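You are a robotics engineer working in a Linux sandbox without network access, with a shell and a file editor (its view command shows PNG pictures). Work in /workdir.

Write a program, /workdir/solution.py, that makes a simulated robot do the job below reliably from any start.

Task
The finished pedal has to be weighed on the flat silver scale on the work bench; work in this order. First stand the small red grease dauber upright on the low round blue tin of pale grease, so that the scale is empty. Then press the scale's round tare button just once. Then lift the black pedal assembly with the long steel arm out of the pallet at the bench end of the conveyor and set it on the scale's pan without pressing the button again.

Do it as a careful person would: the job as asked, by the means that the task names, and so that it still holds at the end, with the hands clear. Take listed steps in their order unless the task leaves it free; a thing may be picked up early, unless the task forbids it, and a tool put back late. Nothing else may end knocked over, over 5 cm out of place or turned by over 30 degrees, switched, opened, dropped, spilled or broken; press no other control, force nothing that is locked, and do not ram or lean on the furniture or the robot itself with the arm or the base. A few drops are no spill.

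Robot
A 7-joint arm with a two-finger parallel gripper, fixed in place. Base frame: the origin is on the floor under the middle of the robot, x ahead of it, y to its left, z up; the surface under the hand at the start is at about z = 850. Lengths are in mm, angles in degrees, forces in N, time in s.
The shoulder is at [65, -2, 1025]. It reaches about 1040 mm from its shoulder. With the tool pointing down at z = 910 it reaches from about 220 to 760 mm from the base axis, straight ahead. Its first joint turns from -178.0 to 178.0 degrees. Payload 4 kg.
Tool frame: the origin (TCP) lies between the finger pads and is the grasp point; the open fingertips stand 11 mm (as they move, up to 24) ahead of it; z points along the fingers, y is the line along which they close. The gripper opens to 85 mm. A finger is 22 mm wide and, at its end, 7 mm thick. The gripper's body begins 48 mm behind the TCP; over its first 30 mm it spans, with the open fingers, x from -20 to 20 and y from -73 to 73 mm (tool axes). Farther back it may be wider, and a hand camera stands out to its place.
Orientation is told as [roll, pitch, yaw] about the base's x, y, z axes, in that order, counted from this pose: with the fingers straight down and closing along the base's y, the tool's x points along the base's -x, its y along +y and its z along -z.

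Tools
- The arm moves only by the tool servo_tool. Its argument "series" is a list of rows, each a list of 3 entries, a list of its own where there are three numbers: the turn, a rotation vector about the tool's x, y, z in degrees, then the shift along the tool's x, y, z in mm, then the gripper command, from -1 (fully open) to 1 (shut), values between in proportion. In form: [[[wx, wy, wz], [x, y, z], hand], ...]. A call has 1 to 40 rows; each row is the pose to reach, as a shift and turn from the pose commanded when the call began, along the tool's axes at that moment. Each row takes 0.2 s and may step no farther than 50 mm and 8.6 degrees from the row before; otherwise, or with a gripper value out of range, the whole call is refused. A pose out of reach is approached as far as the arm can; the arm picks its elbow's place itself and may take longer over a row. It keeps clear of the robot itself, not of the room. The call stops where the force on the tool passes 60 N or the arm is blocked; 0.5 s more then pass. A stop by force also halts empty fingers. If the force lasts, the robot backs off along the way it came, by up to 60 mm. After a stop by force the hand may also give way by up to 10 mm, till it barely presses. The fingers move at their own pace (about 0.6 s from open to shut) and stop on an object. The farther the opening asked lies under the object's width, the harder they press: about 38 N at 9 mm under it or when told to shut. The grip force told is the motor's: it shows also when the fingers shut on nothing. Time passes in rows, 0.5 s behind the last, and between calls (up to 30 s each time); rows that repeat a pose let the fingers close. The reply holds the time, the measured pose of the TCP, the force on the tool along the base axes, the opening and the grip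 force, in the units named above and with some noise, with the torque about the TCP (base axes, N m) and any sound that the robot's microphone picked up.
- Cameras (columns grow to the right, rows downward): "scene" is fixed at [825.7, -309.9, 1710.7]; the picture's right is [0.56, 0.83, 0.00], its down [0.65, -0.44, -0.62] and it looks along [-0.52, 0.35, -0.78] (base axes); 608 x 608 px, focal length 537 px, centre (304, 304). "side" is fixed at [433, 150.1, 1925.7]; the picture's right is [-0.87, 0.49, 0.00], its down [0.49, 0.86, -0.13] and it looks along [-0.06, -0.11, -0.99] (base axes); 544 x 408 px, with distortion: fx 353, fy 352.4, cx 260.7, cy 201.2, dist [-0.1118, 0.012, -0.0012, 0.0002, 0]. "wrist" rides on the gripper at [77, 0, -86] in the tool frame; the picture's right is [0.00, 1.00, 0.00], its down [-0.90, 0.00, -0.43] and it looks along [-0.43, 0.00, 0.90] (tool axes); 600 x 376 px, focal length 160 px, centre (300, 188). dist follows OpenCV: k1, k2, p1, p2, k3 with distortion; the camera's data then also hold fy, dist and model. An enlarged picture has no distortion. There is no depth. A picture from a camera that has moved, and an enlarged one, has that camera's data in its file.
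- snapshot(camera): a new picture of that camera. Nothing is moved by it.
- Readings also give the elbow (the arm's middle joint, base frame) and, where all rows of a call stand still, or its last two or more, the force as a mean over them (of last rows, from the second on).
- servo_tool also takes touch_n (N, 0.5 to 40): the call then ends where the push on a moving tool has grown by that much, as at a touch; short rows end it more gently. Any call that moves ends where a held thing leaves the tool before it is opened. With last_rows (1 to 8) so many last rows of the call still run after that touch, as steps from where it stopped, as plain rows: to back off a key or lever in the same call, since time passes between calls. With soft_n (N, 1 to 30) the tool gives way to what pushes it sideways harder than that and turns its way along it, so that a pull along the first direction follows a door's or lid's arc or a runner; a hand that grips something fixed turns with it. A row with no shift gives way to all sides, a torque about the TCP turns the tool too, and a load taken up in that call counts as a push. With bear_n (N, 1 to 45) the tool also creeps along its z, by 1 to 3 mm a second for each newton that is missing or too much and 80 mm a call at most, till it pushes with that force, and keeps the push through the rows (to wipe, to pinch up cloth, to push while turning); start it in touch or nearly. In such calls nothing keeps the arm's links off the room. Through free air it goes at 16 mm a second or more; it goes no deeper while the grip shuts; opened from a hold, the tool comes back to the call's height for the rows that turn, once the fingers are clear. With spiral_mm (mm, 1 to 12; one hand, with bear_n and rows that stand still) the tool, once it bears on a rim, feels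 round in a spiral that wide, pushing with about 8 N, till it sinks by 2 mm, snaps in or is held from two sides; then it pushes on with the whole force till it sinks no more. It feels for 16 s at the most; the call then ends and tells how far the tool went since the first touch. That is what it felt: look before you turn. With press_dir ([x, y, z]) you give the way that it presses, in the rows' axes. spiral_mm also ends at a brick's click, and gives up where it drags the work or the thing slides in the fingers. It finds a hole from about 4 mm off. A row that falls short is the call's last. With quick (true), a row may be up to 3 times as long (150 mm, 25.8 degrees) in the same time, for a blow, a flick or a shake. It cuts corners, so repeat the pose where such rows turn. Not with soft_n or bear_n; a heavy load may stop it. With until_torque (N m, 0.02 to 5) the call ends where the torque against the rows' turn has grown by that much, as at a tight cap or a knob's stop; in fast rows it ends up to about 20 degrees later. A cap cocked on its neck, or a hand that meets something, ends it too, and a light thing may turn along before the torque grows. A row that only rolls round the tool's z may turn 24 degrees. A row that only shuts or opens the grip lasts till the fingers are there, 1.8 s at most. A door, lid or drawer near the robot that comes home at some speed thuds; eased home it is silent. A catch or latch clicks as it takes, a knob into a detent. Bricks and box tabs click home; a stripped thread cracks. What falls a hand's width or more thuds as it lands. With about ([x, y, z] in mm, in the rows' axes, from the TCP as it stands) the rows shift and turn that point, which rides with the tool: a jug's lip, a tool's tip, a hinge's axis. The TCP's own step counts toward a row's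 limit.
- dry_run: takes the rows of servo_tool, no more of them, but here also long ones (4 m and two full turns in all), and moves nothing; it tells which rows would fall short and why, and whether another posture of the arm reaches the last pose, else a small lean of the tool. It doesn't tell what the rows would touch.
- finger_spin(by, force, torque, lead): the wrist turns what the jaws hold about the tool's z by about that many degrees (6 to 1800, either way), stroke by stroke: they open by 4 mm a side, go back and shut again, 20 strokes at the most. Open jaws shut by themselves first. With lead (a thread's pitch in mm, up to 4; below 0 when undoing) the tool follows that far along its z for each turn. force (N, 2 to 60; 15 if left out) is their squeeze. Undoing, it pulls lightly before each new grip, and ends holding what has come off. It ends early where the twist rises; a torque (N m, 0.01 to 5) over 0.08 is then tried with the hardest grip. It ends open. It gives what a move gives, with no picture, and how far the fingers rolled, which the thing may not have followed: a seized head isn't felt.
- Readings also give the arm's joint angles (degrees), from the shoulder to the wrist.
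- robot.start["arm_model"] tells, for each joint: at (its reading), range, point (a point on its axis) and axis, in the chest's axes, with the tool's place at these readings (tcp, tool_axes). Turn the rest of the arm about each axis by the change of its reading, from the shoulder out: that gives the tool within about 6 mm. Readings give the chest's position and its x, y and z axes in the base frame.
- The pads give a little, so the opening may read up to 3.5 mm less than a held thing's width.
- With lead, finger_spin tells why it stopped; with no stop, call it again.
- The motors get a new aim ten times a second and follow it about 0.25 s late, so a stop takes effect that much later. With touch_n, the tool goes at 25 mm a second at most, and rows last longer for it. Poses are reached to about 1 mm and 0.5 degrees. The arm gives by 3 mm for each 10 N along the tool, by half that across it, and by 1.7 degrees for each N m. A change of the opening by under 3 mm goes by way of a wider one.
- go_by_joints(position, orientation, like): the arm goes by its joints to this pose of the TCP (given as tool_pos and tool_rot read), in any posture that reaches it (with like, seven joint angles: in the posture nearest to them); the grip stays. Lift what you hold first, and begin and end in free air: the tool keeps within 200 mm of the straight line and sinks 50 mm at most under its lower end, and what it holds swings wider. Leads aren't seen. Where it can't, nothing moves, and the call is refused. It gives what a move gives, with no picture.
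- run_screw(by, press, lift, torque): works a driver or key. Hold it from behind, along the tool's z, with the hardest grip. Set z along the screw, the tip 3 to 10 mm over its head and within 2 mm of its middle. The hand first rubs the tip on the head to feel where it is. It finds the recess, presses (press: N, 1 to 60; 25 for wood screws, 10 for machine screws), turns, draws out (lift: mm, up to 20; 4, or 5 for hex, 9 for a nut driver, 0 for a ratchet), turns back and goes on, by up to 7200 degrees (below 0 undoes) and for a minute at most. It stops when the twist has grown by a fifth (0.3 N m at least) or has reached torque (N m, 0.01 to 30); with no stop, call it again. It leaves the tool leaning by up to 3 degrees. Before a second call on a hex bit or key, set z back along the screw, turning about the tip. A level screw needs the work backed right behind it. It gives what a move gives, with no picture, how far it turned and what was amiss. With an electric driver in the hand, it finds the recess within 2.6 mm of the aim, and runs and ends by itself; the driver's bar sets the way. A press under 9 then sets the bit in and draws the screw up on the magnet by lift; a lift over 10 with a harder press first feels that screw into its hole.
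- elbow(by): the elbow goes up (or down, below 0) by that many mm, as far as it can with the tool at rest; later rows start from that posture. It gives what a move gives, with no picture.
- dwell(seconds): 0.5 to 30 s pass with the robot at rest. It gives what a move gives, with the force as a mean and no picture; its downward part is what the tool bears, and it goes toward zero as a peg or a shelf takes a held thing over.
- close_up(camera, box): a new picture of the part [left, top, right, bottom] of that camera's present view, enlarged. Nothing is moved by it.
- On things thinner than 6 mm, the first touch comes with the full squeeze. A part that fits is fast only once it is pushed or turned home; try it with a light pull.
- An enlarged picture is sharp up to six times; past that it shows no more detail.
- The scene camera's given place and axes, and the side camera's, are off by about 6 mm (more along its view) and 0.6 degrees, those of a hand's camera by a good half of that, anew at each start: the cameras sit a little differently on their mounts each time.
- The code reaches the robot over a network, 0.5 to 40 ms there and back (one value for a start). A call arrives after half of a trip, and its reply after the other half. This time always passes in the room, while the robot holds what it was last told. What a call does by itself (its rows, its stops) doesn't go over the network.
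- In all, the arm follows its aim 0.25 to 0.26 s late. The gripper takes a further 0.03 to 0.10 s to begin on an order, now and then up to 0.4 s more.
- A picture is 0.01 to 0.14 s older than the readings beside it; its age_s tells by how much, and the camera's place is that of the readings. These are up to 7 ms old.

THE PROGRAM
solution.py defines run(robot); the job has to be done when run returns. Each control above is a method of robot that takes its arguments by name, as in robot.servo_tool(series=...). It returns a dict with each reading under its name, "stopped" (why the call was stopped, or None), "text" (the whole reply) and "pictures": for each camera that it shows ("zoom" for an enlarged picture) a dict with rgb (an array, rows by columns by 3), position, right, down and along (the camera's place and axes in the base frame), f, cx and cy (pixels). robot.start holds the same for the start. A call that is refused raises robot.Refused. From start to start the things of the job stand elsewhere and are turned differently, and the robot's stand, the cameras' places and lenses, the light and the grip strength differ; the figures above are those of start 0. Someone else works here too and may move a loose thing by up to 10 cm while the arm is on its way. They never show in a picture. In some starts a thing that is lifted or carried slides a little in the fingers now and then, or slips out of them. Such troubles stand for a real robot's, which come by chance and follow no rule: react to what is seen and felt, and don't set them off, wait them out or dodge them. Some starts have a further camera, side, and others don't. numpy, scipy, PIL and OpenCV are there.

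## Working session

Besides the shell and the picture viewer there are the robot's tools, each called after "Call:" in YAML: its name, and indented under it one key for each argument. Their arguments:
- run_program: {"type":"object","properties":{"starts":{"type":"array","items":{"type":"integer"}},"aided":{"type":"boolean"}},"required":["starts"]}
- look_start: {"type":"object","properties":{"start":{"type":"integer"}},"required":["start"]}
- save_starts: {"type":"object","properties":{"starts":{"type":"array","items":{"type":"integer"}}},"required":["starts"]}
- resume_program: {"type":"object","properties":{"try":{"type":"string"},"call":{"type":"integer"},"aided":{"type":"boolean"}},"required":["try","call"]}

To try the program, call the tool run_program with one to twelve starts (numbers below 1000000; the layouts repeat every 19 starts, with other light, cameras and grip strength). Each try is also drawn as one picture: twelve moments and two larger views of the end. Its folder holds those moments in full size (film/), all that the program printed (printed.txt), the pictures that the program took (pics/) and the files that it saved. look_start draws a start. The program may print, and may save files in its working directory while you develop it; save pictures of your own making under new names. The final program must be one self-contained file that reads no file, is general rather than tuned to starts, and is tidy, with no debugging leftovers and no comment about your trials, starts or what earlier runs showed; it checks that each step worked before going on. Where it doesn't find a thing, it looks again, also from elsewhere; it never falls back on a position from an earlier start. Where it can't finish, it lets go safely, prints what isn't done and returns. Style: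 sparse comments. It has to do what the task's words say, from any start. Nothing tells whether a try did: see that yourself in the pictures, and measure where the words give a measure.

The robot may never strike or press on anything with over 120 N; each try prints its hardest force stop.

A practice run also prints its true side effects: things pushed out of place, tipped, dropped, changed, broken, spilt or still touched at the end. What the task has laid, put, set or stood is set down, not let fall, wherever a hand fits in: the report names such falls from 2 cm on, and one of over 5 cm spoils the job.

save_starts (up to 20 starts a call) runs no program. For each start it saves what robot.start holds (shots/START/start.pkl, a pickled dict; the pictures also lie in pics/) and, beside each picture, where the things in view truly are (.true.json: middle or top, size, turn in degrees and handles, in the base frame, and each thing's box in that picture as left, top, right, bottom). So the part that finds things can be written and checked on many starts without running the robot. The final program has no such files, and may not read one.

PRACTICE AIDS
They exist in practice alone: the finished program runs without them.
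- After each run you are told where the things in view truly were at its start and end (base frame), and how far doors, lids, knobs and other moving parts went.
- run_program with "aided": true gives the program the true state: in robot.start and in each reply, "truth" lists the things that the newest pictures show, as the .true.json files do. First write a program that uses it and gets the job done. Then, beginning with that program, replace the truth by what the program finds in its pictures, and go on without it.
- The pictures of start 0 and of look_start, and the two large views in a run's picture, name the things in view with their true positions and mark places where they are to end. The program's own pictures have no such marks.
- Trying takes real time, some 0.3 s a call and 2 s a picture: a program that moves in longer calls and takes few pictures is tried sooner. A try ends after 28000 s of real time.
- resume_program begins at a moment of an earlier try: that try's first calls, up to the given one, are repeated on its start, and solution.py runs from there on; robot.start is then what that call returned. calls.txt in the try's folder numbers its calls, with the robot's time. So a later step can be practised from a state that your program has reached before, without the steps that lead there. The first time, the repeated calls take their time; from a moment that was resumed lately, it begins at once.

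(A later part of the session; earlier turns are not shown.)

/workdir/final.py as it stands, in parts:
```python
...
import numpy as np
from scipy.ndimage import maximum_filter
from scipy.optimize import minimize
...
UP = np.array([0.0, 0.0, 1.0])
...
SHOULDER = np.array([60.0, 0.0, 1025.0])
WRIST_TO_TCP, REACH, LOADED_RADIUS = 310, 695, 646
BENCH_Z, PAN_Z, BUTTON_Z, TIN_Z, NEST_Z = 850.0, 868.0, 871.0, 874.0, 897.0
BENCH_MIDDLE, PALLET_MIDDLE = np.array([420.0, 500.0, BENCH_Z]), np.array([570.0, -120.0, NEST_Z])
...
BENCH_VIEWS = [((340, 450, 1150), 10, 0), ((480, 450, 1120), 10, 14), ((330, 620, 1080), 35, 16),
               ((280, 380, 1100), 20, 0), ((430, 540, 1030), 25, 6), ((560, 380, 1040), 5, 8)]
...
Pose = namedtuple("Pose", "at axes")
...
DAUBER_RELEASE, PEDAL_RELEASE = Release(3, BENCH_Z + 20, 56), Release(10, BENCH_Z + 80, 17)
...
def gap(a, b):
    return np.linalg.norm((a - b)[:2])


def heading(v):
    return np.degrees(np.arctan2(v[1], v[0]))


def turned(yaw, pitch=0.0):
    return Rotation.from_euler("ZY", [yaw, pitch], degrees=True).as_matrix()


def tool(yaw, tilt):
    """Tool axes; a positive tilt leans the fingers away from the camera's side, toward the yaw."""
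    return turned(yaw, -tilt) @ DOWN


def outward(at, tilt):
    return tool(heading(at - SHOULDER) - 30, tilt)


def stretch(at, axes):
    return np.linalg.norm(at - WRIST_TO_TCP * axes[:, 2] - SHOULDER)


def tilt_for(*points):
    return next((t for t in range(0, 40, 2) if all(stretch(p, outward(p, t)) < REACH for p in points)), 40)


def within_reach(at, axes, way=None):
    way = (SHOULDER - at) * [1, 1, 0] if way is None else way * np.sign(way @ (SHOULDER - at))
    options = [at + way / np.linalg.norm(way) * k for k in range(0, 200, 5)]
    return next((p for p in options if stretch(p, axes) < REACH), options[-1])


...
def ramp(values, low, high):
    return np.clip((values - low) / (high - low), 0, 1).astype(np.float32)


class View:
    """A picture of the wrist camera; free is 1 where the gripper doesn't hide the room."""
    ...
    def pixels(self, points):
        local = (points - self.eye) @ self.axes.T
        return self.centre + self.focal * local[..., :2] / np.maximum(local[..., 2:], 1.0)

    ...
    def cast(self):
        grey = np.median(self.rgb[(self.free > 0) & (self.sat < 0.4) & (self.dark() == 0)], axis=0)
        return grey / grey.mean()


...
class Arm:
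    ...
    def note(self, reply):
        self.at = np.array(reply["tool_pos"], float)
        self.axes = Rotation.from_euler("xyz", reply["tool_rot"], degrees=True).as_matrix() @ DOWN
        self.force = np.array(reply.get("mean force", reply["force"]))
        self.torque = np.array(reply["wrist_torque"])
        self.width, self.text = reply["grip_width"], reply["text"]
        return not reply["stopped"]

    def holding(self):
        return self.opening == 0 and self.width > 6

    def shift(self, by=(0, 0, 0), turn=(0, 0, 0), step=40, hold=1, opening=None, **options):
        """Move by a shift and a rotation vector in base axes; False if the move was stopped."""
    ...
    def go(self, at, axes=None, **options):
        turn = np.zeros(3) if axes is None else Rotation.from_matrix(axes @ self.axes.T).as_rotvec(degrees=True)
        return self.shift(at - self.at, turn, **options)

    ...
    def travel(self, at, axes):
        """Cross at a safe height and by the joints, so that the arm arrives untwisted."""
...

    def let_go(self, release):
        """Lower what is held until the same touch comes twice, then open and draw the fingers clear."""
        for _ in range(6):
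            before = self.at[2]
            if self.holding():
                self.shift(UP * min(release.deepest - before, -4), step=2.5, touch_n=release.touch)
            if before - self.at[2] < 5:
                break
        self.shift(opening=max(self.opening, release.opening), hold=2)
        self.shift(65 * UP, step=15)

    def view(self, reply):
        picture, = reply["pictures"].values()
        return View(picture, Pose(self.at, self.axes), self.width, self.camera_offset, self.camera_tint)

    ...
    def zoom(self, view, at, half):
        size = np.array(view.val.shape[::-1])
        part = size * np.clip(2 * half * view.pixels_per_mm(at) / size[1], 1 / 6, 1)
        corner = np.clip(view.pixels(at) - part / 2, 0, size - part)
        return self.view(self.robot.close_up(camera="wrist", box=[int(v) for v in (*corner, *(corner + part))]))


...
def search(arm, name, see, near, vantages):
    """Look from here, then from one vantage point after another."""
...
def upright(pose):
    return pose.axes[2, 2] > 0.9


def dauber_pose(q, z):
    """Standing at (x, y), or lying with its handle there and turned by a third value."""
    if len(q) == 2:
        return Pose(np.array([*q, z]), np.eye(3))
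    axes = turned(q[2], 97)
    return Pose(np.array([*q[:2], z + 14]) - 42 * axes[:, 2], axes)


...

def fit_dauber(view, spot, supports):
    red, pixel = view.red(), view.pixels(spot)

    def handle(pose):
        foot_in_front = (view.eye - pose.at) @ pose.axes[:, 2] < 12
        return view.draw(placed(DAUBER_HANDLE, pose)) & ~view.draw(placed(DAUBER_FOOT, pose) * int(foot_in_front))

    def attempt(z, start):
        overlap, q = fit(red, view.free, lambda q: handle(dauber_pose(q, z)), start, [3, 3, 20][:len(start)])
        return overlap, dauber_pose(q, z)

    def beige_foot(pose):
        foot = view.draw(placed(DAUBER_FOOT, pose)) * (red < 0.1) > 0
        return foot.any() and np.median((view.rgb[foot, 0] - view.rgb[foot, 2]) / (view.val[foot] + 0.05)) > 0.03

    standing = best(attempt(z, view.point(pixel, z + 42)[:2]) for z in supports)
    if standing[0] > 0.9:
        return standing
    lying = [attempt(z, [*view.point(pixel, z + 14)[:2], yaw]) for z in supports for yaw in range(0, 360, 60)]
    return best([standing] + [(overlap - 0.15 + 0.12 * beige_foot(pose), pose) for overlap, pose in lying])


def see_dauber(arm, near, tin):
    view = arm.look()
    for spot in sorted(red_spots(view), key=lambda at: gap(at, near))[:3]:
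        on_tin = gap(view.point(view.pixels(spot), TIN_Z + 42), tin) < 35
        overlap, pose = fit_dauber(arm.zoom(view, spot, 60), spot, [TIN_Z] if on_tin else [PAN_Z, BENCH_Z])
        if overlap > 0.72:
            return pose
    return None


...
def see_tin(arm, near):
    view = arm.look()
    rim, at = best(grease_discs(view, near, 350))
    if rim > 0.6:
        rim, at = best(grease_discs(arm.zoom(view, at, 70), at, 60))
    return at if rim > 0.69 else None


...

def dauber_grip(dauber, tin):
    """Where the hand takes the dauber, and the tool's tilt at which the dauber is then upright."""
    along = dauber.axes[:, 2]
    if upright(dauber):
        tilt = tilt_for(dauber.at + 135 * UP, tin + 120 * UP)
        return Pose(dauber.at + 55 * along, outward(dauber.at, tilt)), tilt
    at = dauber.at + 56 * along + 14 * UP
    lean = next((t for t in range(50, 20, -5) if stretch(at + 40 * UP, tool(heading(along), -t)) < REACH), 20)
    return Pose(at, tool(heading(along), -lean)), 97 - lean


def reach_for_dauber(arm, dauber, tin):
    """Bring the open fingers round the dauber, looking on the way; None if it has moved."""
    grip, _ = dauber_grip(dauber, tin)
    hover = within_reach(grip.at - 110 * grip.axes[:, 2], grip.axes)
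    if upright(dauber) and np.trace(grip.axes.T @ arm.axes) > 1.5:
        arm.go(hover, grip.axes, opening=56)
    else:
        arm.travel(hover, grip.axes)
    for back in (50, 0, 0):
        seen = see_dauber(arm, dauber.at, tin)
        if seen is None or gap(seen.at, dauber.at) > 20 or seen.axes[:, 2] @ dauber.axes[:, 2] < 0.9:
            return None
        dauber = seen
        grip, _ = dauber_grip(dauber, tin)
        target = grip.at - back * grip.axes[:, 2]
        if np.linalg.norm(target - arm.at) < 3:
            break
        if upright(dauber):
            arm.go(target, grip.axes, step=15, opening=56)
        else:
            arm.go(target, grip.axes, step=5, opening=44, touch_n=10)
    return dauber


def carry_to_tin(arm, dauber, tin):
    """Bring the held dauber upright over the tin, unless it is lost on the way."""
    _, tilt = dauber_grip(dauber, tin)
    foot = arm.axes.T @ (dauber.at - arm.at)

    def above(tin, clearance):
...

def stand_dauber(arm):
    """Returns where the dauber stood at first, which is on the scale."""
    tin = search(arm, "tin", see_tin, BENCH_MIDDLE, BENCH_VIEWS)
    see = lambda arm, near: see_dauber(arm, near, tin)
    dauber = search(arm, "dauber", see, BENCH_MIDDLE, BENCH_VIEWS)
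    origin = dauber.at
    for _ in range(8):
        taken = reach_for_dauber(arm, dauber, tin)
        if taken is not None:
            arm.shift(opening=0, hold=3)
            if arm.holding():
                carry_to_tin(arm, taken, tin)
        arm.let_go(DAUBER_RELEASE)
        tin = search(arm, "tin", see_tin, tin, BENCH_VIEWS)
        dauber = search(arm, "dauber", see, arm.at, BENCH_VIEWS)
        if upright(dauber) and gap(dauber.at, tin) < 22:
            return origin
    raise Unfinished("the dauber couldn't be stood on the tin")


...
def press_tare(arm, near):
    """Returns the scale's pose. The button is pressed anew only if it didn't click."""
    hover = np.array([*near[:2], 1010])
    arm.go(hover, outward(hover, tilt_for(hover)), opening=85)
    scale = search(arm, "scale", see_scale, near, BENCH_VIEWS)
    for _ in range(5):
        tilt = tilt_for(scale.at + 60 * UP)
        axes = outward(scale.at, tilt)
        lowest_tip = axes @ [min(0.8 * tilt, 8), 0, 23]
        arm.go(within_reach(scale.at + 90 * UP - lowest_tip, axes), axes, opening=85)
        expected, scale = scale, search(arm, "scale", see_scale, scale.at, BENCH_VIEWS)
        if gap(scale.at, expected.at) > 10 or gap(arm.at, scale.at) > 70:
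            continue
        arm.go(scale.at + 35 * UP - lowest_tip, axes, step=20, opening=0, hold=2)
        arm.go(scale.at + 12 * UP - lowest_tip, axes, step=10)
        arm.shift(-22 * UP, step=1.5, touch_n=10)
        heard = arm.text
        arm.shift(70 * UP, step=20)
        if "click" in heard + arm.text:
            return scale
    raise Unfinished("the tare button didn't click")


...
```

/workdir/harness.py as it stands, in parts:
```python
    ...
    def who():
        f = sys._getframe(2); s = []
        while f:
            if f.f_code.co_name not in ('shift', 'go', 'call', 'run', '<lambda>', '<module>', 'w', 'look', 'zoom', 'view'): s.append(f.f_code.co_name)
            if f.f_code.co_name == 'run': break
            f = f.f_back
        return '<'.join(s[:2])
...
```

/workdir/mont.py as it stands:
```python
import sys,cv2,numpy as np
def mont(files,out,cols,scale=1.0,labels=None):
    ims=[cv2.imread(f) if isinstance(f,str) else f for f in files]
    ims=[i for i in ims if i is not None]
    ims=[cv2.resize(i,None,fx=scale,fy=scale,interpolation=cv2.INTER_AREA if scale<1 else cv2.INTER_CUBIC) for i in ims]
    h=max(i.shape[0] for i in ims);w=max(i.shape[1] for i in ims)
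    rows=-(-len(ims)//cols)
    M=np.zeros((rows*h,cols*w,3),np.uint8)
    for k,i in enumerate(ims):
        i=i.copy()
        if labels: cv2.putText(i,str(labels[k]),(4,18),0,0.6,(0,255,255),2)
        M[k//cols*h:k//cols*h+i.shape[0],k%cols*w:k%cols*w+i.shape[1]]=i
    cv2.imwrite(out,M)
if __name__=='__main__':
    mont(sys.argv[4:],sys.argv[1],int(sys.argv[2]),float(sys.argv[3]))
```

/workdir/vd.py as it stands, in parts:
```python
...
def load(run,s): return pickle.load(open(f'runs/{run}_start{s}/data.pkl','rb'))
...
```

View /workdir/v/a.png

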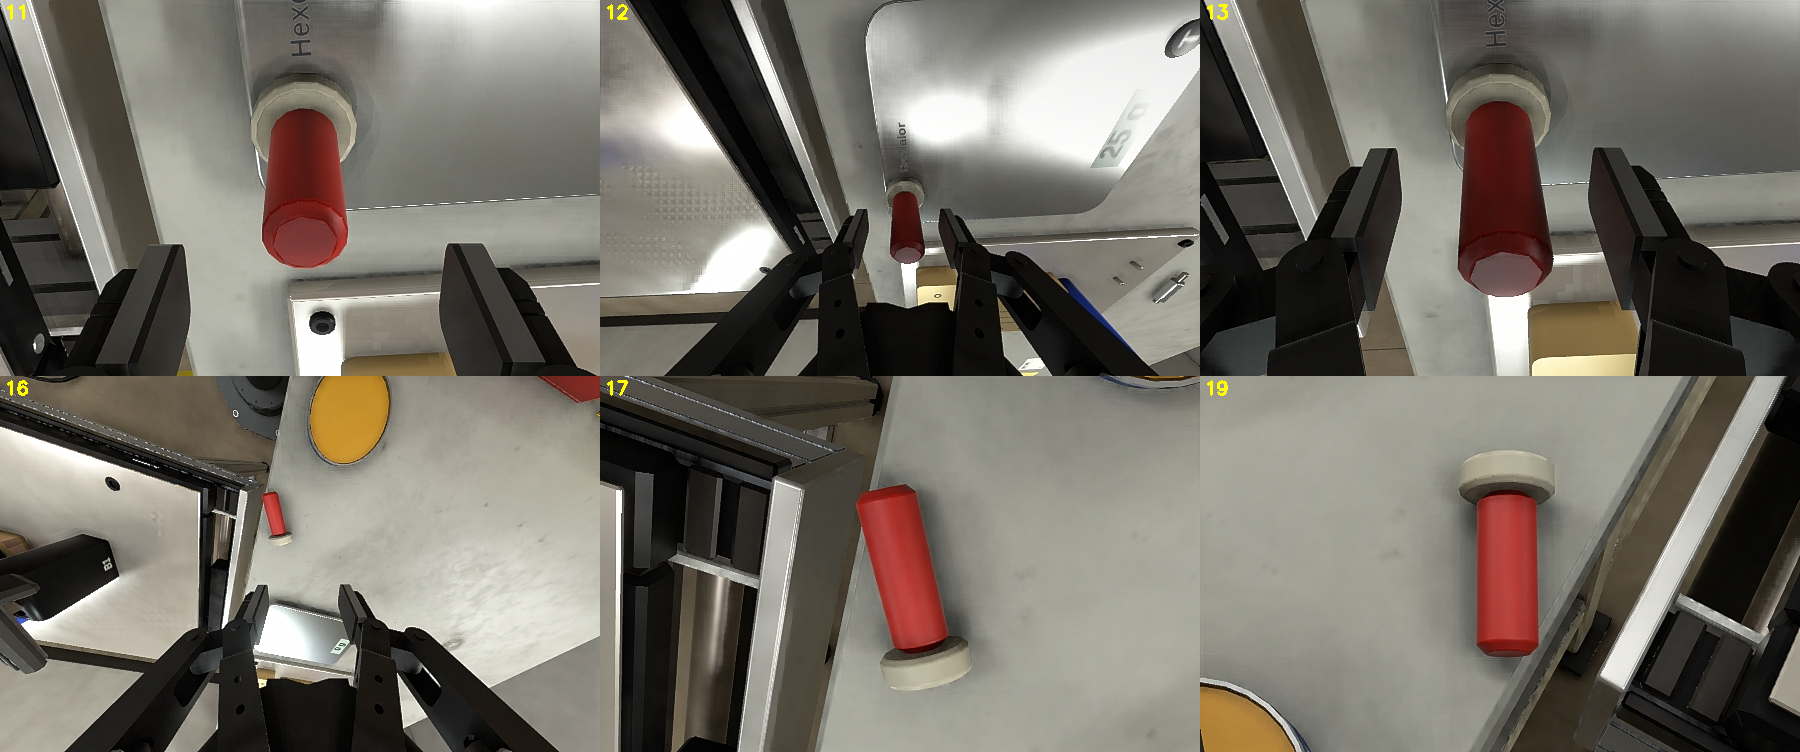

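```bash
cd /workdir && cat > t.py <<'E'
import pickle,glob,json,numpy as np
np.set_printoptions(precision=1,suppress=True,linewidth=200)
s=pickle.load(open(sorted(glob.glob('shots/*/start.pkl'))[0],'rb'))
m=s['arm_model']
print(m if not isinstance(m,dict) else {k:v for k,v in m.items() if k!='joints'})
for j in m.get('joints',[]): print(j)
for n in range(19):
    T={}
    for f in glob.glob(f'shots/{n}/pics/*.true.json'):
        d=json.load(open(f)); d=d if isinstance(d,list) else d.get('things',d)
        for t in d: T[t['name']]=t
    if n==0: print(list(T))
    print(n,*[(k.split()[-1][:5],[int(x) for x in T[k]['centre'][:2]],T[k].get('yaw')) for k in ('grease tin','grease dauber','parts scale','pedal assembly') if k in T])
E
python3 t.py; grep -n "out of reach" -m2 runs/022_start36/*.txt | cut -c1-400; ls runs/022_start36
```

```text
{'at': [71.42, 5.32, -0.28, 85.79, 0.02, 88.9, 108.27], 'range': [[-175.0, 175.0], [-126.0, 126.0], [-175.0, 175.0], [2.0, 145.0], [-175.0, 175.0], [-117.0, 117.0], [-175.0, 175.0]], 'point': [[60.0, 0.0, -128.4], [65.1, -1.7, 0.0], [77.4, 14.7, 209.5], [77.5, 35.2, 419.0], [136.9, 235.1, 414.9], [170.0, 335.7, 412.9], [169.8, 335.7, 245.4]], 'axis': [[0.0, 0.0, 1.0], [-0.9479, 0.3185, 0.0], [-0.0295, -0.0879, -0.9957], [-0.9495, 0.3139, 0.0005], [-0.3139, -0.9493, 0.0194], [-0.9495, 0.3139, 0.0001], [0.0001, 0.0002, 1.0]], 'slides': [False, False, False, False, False, False, False], 'tcp': [169.8, 335.7, 103.4], 'tool_axes': [[-1.0, 0.0005, 0.0001], [0.0005, 1.0, -0.0002], [-0.0001, -0.0002, -1.0]]}
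['grease dauber', 'grease tin', 'parts scale tare button', 'pedal assembly', 'parts scale pan', 'parts bin', 'cap screw', 'line direction switch', 'parts scale', 'pivot bush', 'ram switch']
0 ('tin', [291, 404], 108.0) ('daube', [490, 379], -51.0) ('scale', [450, 347], 180.0) ('assem', [575, -198], 180.0)
1 ('tin', [183, 316], 9.0) ('daube', [439, 442], 171.0) ('assem', [525, -198], 180.0)
2 ('tin', [175, 419], 109.0) ('daube', [430, 470], 155.0) ('assem', [525, -98], 180.0)
3 ('tin', [291, 532], 126.0) ('daube', [411, 421], -84.0) ('scale', [450, 396], 180.0) ('assem', [575, -148], 180.0)
4 ('tin', [199, 532], 86.0) ('daube', [401, 510], -19.0) ('assem', [525, -98], 180.0)
5 ('tin', [321, 285], 141.0) ('daube', [449, 460], 21.0) ('assem', [625, -198], 180.0)
6 ('tin', [321, 481], -88.0) ('daube', [560, 490], -26.0) ('assem', [575, -148], 180.0)
7 ('tin', [201, 360], -91.0) ('daube', [414, 588], 113.0) ('assem', [575, -148], 180.0)
8 ('tin', [231, 446], -19.0) ('daube', [408, 311], 150.0) ('scale', [450, 370], 180.0) ('assem', [575, -148], 180.0)
9 ('tin', [235, 675], -144.0) ('daube', [443, 435], 17.0) ('assem', [575, -148], 180.0)
10 ('tin', [223, 485], 101.0) ('daube', [573, 475], -116.0) ('assem', [575, -148], 180.0)
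11 ('tin', [290, 371], -169.0) ('daube', [540, 428], -152.0) ('scale', [554, 480], 180.0) ('assem', [575, -98], 180.0)
12 ('tin', [187, 327], -16.0) ('daube', [627, 471], 44.0) ('assem', [625, -148], 180.0)
13 ('tin', [225, 331], -172.0) ('daube', [398, 438], -35.0) ('scale', [419, 430], 180.0) ('assem', [575, -148], 180.0)
14 ('tin', [171, 470], 72.0) ('daube', [354, 619], -42.0) ('assem', [525, -98], 180.0)
15 ('tin', [292, 715], 17.0) ('daube', [496, 574], 34.0) ('assem', [625, -148], 180.0)
16 ('tin', [288, 451], -148.0) ('daube', [467, 493], -152.0) ('scale', [450, 533], 180.0) ('assem', [575, -148], 180.0)
17 ('tin', [232, 290], -8.0) ('daube', [650, 289], 27.0) ('assem', [575, -198], 180.0)
18 ('tin', [247, 515], -101.0) ('daube', [506, 478], 94.0) ('assem', [575, -148], 180.0)
runs/022_start36/log.txt:40:travel<reach_for_dauber 47.1 [ 270.5  192.9 1054.5] [-0.4 -0.3 -0.3] [0.0, -0.05, -0.01] 85.2 ['out of reach, approached as far as the arm can: ']
runs/022_start36/log.txt:44:reach_for_dauber<stand_dauber 49.9 [ 271.8  193.8 1051.6] [-0.1 -1.  -0.2] [0.0, -0.02, 0.02] 44.4 ['out of reach, approached as far as the arm can: ']
calls.txt
data.pkl
film
film.png
log.txt
pics
printed.txt
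solution.py
```

```bash
cd /workdir && python3 mont.py v/a.png 3 1.0 shots/17/pics/*scene.png shots/14/pics/*scene.png shots/15/pics/*scene.png shots/1/pics/*scene.png shots/12/pics/*scene.png shots/9/pics/*scene.png
```

```text
(no output)
```

View /workdir/v/a.png

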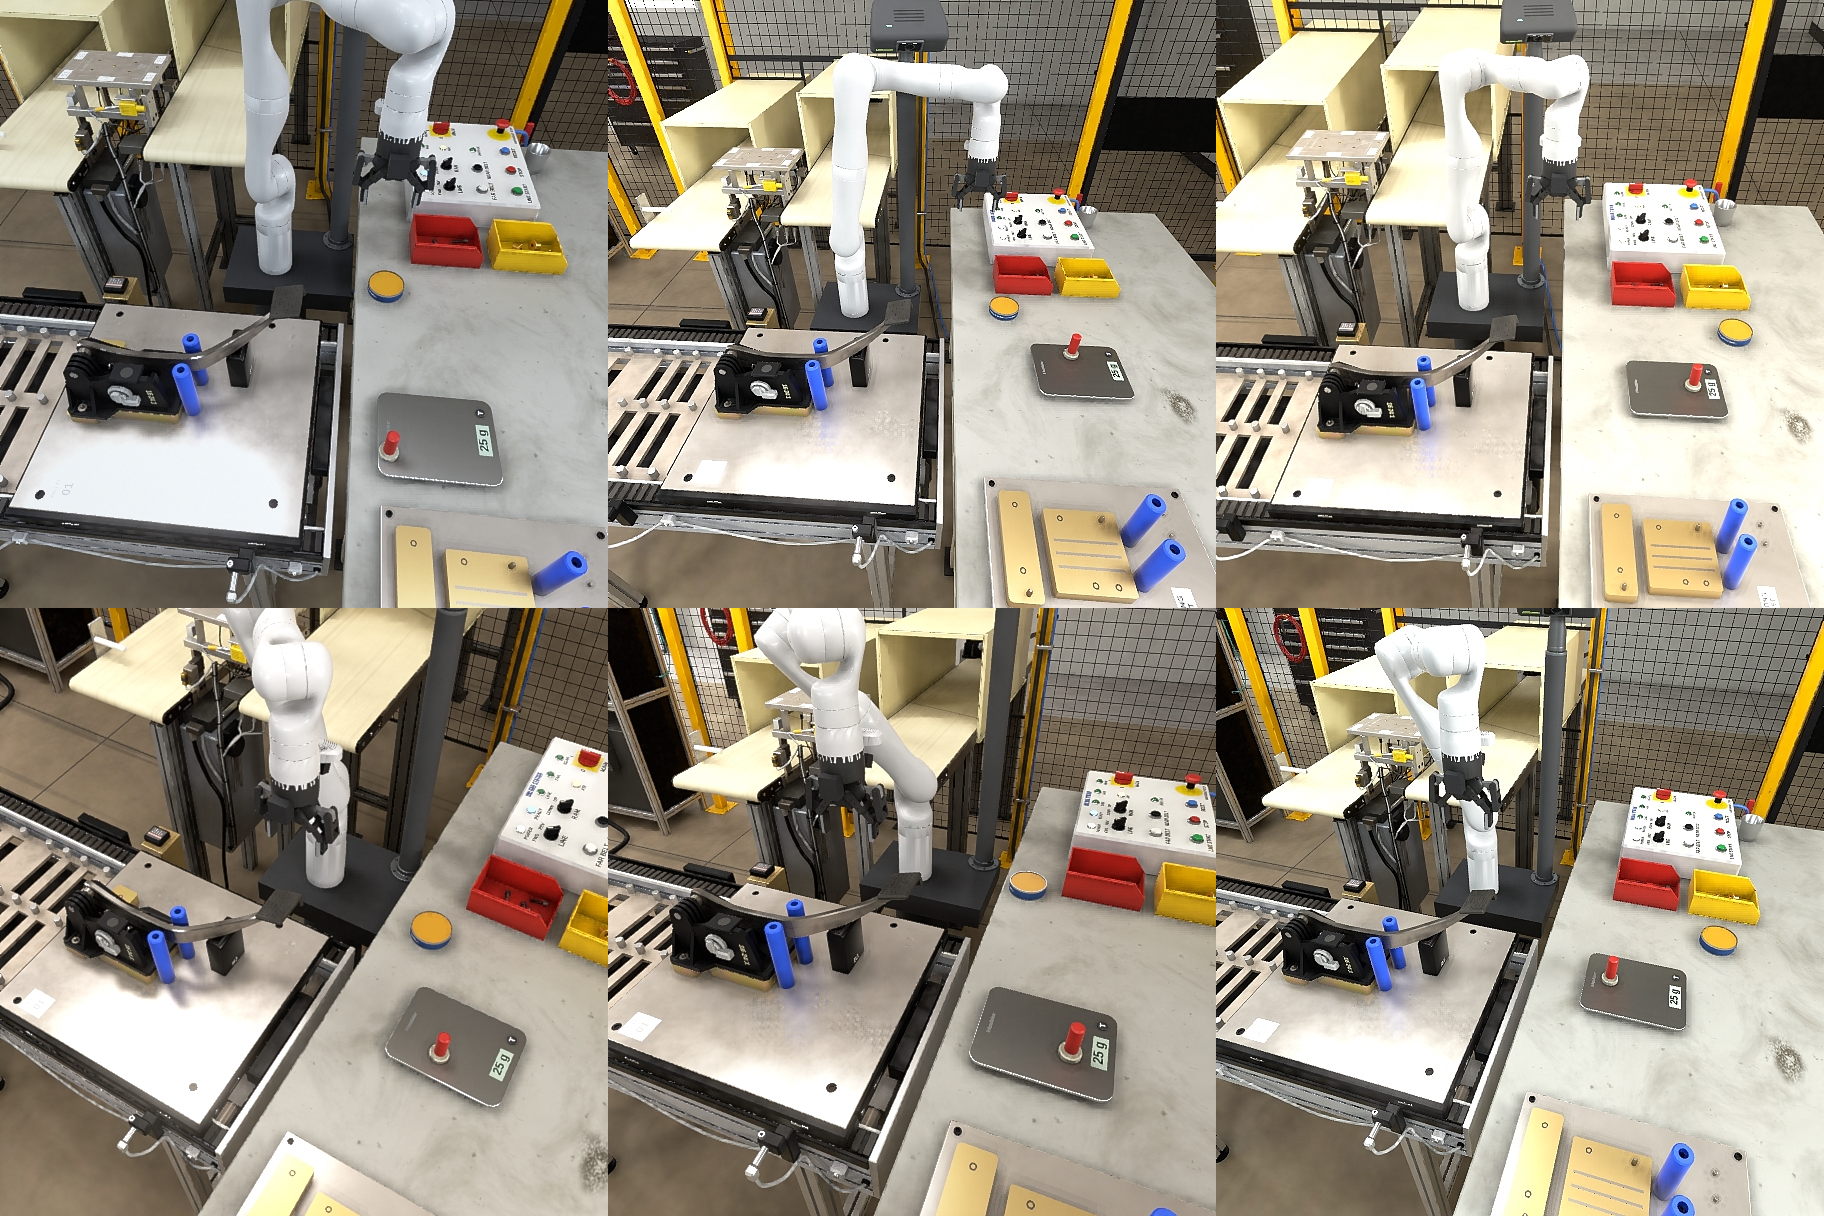

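```bash
cd /workdir && cp final.py final_v1.py && python3 - <<'E'
s=open('final.py').read()
def rep(a,b):
    global s
    assert s.count(a)==1,(s.count(a),a)
    s=s.replace(a,b)
rep("from scipy.ndimage import maximum_filter","from scipy.ndimage import binary_fill_holes, maximum_filter")
rep("WRIST_TO_TCP, REACH, LOADED_RADIUS = 310, 695, 646","UPPER_ARM, FOREARM, WRIST_TO_TCP, REACH, LOADED_RADIUS = 420, 314, 310, 695, 646")
rep('''def tilt_for(*points):''','''def reachable(at, axes):
    """Whether the arm takes this pose, elbow up, without folding its elbow or its wrist too far."""
    wrist, length = at - WRIST_TO_TCP * axes[:, 2] - SHOULDER, stretch(at, axes)
    if not 280 < length < REACH:
        return False
    droop = np.arccos((length ** 2 + FOREARM ** 2 - UPPER_ARM ** 2) / (2 * length * FOREARM))
    forearm = turned(heading(wrist), np.degrees(droop - np.arcsin(wrist[2] / length)))[:, 0]
    return forearm @ axes[:, 2] > -0.36


def tilt_for(*points):''')
rep('''    def let_go(self, release):''','''    def approach(self, at, axes, opening=85):
        """Go straight if the tool needn't turn far, else by a safe height."""
        if np.trace(axes.T @ self.axes) > 1.5:
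            self.go(at, axes, opening=opening)
        else:
            self.travel(at, axes)

    def let_go(self, release):''')
rep('''def fit_dauber(view, spot, supports):
    red, pixel = view.red(), view.pixels(spot)
''','''def fit_dauber(view, spot, supports, near):
    """The best fit of the red handle, standing or lying; of two that fit alike, the one where it is expected."""
    red, pixel = binary_fill_holes(view.red() > 0.5).astype(np.float32), view.pixels(spot)
''')
rep('''        return overlap, dauber_pose(q, z)
''','''        pose = dauber_pose(q, z)
        return overlap + 0.04 * ramp(np.linalg.norm(pose.at - near), 20, 0), pose
''')
rep('''        overlap, pose = fit_dauber(arm.zoom(view, spot, 60), spot, [TIN_Z] if on_tin else [PAN_Z, BENCH_Z])''','''        overlap, pose = fit_dauber(arm.zoom(view, spot, 60), spot, [TIN_Z] if on_tin else [PAN_Z, BENCH_Z], near)''')
a=s.index('def dauber_grip'); b=s.index('def stand_dauber')
s=s[:a]+'''def dauber_grip(dauber, tin):
    """Where the hand takes the dauber, and the tool's tilt at which the dauber is then upright."""
    along = dauber.axes[:, 2]
    if upright(dauber):
        tilt = tilt_for(dauber.at + 135 * UP, tin + 120 * UP)
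        return Pose(dauber.at + 55 * along, outward(dauber.at, tilt)), tilt
    at = dauber.at + 55 * along + 14 * UP
    lean = next((t for t in range(35, 0, -5) if reachable(at, tool(heading(-along), t))), 0)
    return Pose(at, tool(heading(-along), lean)), lean - 97


def reach_for_dauber(arm, dauber, tin):
    """Bring the open fingers round the dauber, looking on the way; None if it has moved."""
    grip, _ = dauber_grip(dauber, tin)
    hover = within_reach(grip.at - 110 * grip.axes[:, 2], grip.axes)
    if upright(dauber):
        arm.approach(hover, grip.axes, opening=56)
    else:
        arm.travel(hover, grip.axes)
    for back in (50, 0, 0) if upright(dauber) else (50, 0):
        seen = see_dauber(arm, dauber.at, tin)
        if seen is None or gap(seen.at, dauber.at) > 20 or seen.axes[:, 2] @ dauber.axes[:, 2] < 0.9:
            return None
        dauber = seen
        grip, _ = dauber_grip(dauber, tin)
        target = grip.at - back * grip.axes[:, 2]
        if np.linalg.norm(target - arm.at) < 3:
            break
        if upright(dauber):
            arm.go(target, grip.axes, step=15, opening=56)
        else:
            arm.go(target, grip.axes, step=5, opening=36, touch_n=10)
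    return dauber if np.linalg.norm(grip.at - arm.at) < 10 else None


def carry_to_tin(arm, dauber, tin):
    """Bring the held dauber upright over the tin, unless it is lost on the way."""
    _, tilt = dauber_grip(dauber, tin)
    foot = arm.axes.T @ (dauber.at - arm.at)

    def above(tin):
        if upright(dauber):
            options = [turned(-turn) @ outward(tin, tilt) for turn in (0, 30, 60, 90)]
        else:  # A hand that lies nearly flat has room only along the bench.
            options = [tool(-turn, tilt) for turn in range(0, 100, 5)]
        axes = next((a for a in options if reachable(tin - a @ foot, a)), options[0])
        return tin + 24 * UP - axes @ foot, axes

    arm.shift(UP * max(TIN_Z + 24 - dauber.at[2], 20), step=10)
    if arm.holding() and not upright(dauber):
        arm.travel(*above(tin))
    for _ in range(4):
        if not arm.holding() or not arm.go(*above(tin), step=20, hold=2):
            return
        seen = see_tin(arm, tin)
        if seen is None:
            seen = search(arm, "tin", see_tin, tin, BENCH_VIEWS)
            arm.travel(*above(seen))
        tin, moved = seen, gap(seen, tin)
        if moved < 6:
            return


'''+s[b:]
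rep("    arm.go(hover, outward(hover, tilt_for(hover)), opening=85)","    arm.approach(hover, outward(hover, tilt_for(hover)))")
open('final.py','w').write(s)
E
cat > t.py <<'E'
exec(open('final.py').read())
import pickle,glob
np.set_printoptions(precision=1,suppress=True,linewidth=200)
tins=[(291,404),(183,316),(175,419),(291,532),(321,285),(235,675),(232,290),(292,715),(171,470),(150,270),(340,700)]
for t in tins:
    tin=np.array([*t,874.]); o=[]
    for tilt in (-62,-72,-82,-92):
        turn=next((k for k in range(0,100,5) if reachable(tin+56*UP,tool(-k,tilt))),None)
        o.append((turn,None if turn is None else (tin+56*UP-310*tool(-turn,tilt)[:,2]).round()))
    print(t,*o)
for p in [(360,244),(250,300),(450,450),(600,480),(650,290),(400,650),(300,400),(500,600)]:
    print(p,[ (int(dauber_grip(dauber_pose([*p,y],850),tin)[1]+97)) for y in range(0,360,30)])
for f in sorted(glob.glob('runs/02[12]*/data.pkl')):
    d=pickle.load(open(f,'rb')); x=d[0]; off=x.get('offset',np.zeros(3))
    tint=View(x['pic'],Pose(x['p'],x['R']),x['w'],off,np.ones(3)).cast(); o=[]; near=BENCH_MIDDLE
    for x in d[:24]:
        if x['name'].startswith('see_dauber') and x['pic']['f']>170:
            T={t['name']:t for t in x['truth']}.get('grease dauber')
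            if not T: continue
            c=np.array(T['centre']); v=View(x['pic'],Pose(x['p'],x['R']),x['w'],off,tint)
            sc,p=fit_dauber(v,c,[874] if c[2]==909 else [868,850],near); near=p.at
            o.append('%.2f%s'%(sc,p.at+35*p.axes[:,2]-c))
    print(f[5:16],*o)
E
python3 t.py
```

```text
(291, 404) (5, array([ 564.,  380., 1076.])) (15, array([ 576.,  328., 1026.])) (20, array([579., 299., 973.])) (30, array([559., 249., 919.]))
(183, 316) (0, array([ 457.,  316., 1076.])) (0, array([ 478.,  316., 1026.])) (0, array([490., 316., 973.])) (10, array([488., 262., 919.]))
(175, 419) (0, array([ 449.,  419., 1076.])) (0, array([ 470.,  419., 1026.])) (5, array([481., 392., 973.])) (15, array([474., 339., 919.]))
(291, 532) (15, array([ 555.,  461., 1076.])) (15, array([ 576.,  456., 1026.])) (20, array([579., 427., 973.])) (30, array([559., 377., 919.]))
(321, 285) (5, array([ 594.,  261., 1076.])) (15, array([ 606.,  209., 1026.])) (25, array([599., 155., 973.])) (35, array([575., 107., 919.]))
(235, 675) (30, array([ 472.,  538., 1076.])) (30, array([ 490.,  528., 1026.])) (30, array([501., 522., 973.])) (30, array([503., 520., 919.]))
(232, 290) (0, array([ 506.,  290., 1076.])) (0, array([ 527.,  290., 1026.])) (5, array([538., 263., 973.])) (20, array([523., 184., 919.]))
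(292, 715) (45, array([ 486.,  521., 1076.])) (45, array([ 500.,  507., 1026.])) (45, array([509., 498., 973.])) (45, array([511., 496., 919.]))
(171, 470) (0, array([ 445.,  470., 1076.])) (0, array([ 466.,  470., 1026.])) (5, array([477., 443., 973.])) (15, array([470., 390., 919.]))
(150, 270) (0, array([ 424.,  270., 1076.])) (0, array([ 445.,  270., 1026.])) (0, array([457., 270., 973.])) (0, array([460., 270., 919.]))
(340, 700) (50, array([ 516.,  490., 1076.])) (45, array([ 548.,  492., 1026.])) (45, array([557., 483., 973.])) (50, array([539., 463., 919.]))
(360, 244) [35, 35, 35, 35, 35, 35, 35, 20, 25, 35, 35, 35]
(250, 300) [35, 35, 35, 35, 35, 35, 35, 20, 15, 20, 35, 35]
(450, 450) [20, 10, 10, 15, 35, 35, 35, 35, 35, 35, 35, 35]
(600, 480) [0, 0, 0, 0, 0, 35, 35, 35, 35, 35, 0, 0]
(650, 290) [0, 0, 0, 5, 35, 35, 35, 35, 35, 35, 20, 0]
(400, 650) [0, 0, 0, 0, 0, 0, 35, 35, 35, 35, 35, 0]
(300, 400) [35, 35, 35, 35, 35, 35, 35, 35, 35, 35, 35, 35]
(500, 600) [0, 0, 0, 0, 0, 0, 35, 35, 35, 35, 0, 0]
021_start19 0.98[ 0.7 -0.   0. ] 1.03[0.2 0.2 0. ] 1.02[0.4 0.2 0. ] 1.02[1.1 0.3 0. ] 0.92[0.5 0.7 0. ]
022_start14 0.95[-1.3 -0.6  0. ] 1.02[ 0.6 -1.   0. ] 1.02[ 1.  -0.4  0. ] 1.02[ 1. -0.  0.] 0.93[ 1.3 -0.1  0. ]
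022_start21 0.98[-0.5  1.1  0. ] 1.01[-0.6 -0.3  0. ] 1.00[0.3 0.1 0. ] 1.00[1.5 0.  0. ] 0.90[-0.   0.2  0. ]
022_start25 0.98[ 0.1 -0.5  0. ] 1.02[ 0.4 -0.4  0. ] 1.01[ 0.4 -0.3  0. ] 0.99[ 1.2 -0.3  0. ] 0.95[ 0.5 -0.1  0. ]
022_start31 0.96[ 3.8 -0.7  0. ] 1.02[ 0.2 -0.5  0. ] 0.99[-0.9 -0.3  0. ] 1.00[ 1.9 -0.7  0. ] 1.02[-0.1 -0.5  0. ] 1.02[-0.5 -0.5  0. ] 0.94[ 0.2 -0.3  0. ]
022_start33 0.96[-1.  -0.2  0. ] 1.01[ 0.1 -1.2  0. ] 1.01[ 0.8 -0.9  0. ] 0.99[ 0.9 -0.6  0. ] 0.95[ 1.1 -0.4  0. ]
022_start34 0.98[ 1.7 -1.   0. ] 1.02[ 0.6 -0.3  0. ] 1.02[ 0.  -0.2  0. ] 1.00[0.6 0.  0. ] 0.94[ 1.  -0.3  0. ]
022_start35 0.98[ 1.  -0.3  0. ] 1.02[ 0.3 -0.3  0. ] 0.98[0.8 1.  0. ] 1.02[-0.3  0.   0. ] 1.02[-0.5  0.   0. ] 1.02[-0.2  0.6  0. ]
022_start36 0.99[ 2.7 -0.6  0. ] 1.02[ 0.6 -0.2  0. ] 1.02[ 0.5 -0.6  0. ] 0.86[-0.3 -0.2  0. ] 0.96[ 0.8 -0.3 -0.1] 1.00[-1.4 -1.3 -0.1] 1.00[-1.5 -1.4 -0.1] 1.00[-1.6 -1.3 -0.1]
```

```bash
cd /workdir && python3 - <<'E'
s=open('final.py').read()
def rep(a,b):
    global s
    assert s.count(a)==1,(s.count(a),a)
    s=s.replace(a,b)
rep('''    """Where the hand takes the dauber, and the tool's tilt at which the dauber is then upright."""''','''    """Where the hand takes the dauber, and the tool's tilt with which it then sets it on the tin.

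    A lying dauber is righted if the hand can lean far enough toward its top. Else it is first laid on the tin.
    """''')
rep('''range(35, 0, -5) if reachable(at, tool(heading(-along), t))), 0)
    return Pose(at, tool(heading(-along), lean)), lean - 97
''','''range(35, -35, -5) if reachable(at, tool(heading(-along), t))), 0)
    return Pose(at, tool(heading(-along), lean)), lean - 97 if lean >= 15 else lean
''')
rep('''    """Bring the held dauber upright over the tin, unless it is lost on the way."""
    _, tilt = dauber_grip(dauber, tin)
    foot = arm.axes.T @ (dauber.at - arm.at)

    def above(tin):
        if upright(dauber):
            options = [turned(-turn) @ outward(tin, tilt) for turn in (0, 30, 60, 90)]
        else:  # A hand that lies nearly flat has room only along the bench.
            options = [tool(-turn, tilt) for turn in range(0, 100, 5)]
''','''    """Bring the held dauber over the tin, unless it is lost on the way."""
    _, tilt = dauber_grip(dauber, tin)
    righting = tilt < -45
    base = dauber.at if upright(dauber) or righting else dauber.at + 40 * dauber.axes[:, 2] - 14 * UP
    foot = arm.axes.T @ (base - arm.at)

    def above(tin):
        if righting:  # A hand that lies nearly flat has room only along the bench.
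            options = [tool(-turn, tilt) for turn in range(0, 100, 5)]
        else:
            options = [turned(-turn) @ outward(tin, tilt) for turn in (0, 30, 60, 90)]
''')
rep("max(TIN_Z + 24 - dauber.at[2], 20)","max(TIN_Z + 24 - base[2], 20)")
open('final.py','w').write(s)
E
cat > sab1.py <<'E'

_S = dict(n=0)
def SABOTAGE(robot, name, who, kw):
    if name != 'servo_tool' or not who.startswith('carry_to_tin'): return
    _S['n'] += 1
    if _S['n'] != 2: return
    rng = np.random.default_rng(int(abs(sum(robot.start['tool_pos']) * 10)))
    a = Arm(robot); a.note(robot.dwell(seconds=0.5)); a.opening = 0
    p0, R0 = a.at.copy(), a.axes.copy()
    far = p0 + R0 @ kw['series'][-1][1]
    frac = rng.choice([0.0, 0.1, 0.6, 0.7]); th = rng.uniform(-20, 200)
    a.go(p0 + frac * (far - p0)); a.let_go(DAUBER_RELEASE)
    top = a.at - 65 * UP + 15 * UP
    d = turned(th)[:, 0]
    a.go(top - 32 * d + 50 * UP, opening=0, hold=3); a.go(top - 32 * d + 14 * UP); a.go(top + 22 * d + 14 * UP, step=6)
    a.shift(50 * UP); a.go(np.array([*a.at[:2], p0[2] + 20]))
    print('sab', frac, round(th), top.round())
    return dict(series=[[[0, 0, 0], [0, 0, 0], 1]])
E
cat final.py harness.py sab1.py > solution.py
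```

```text
(no output)
```

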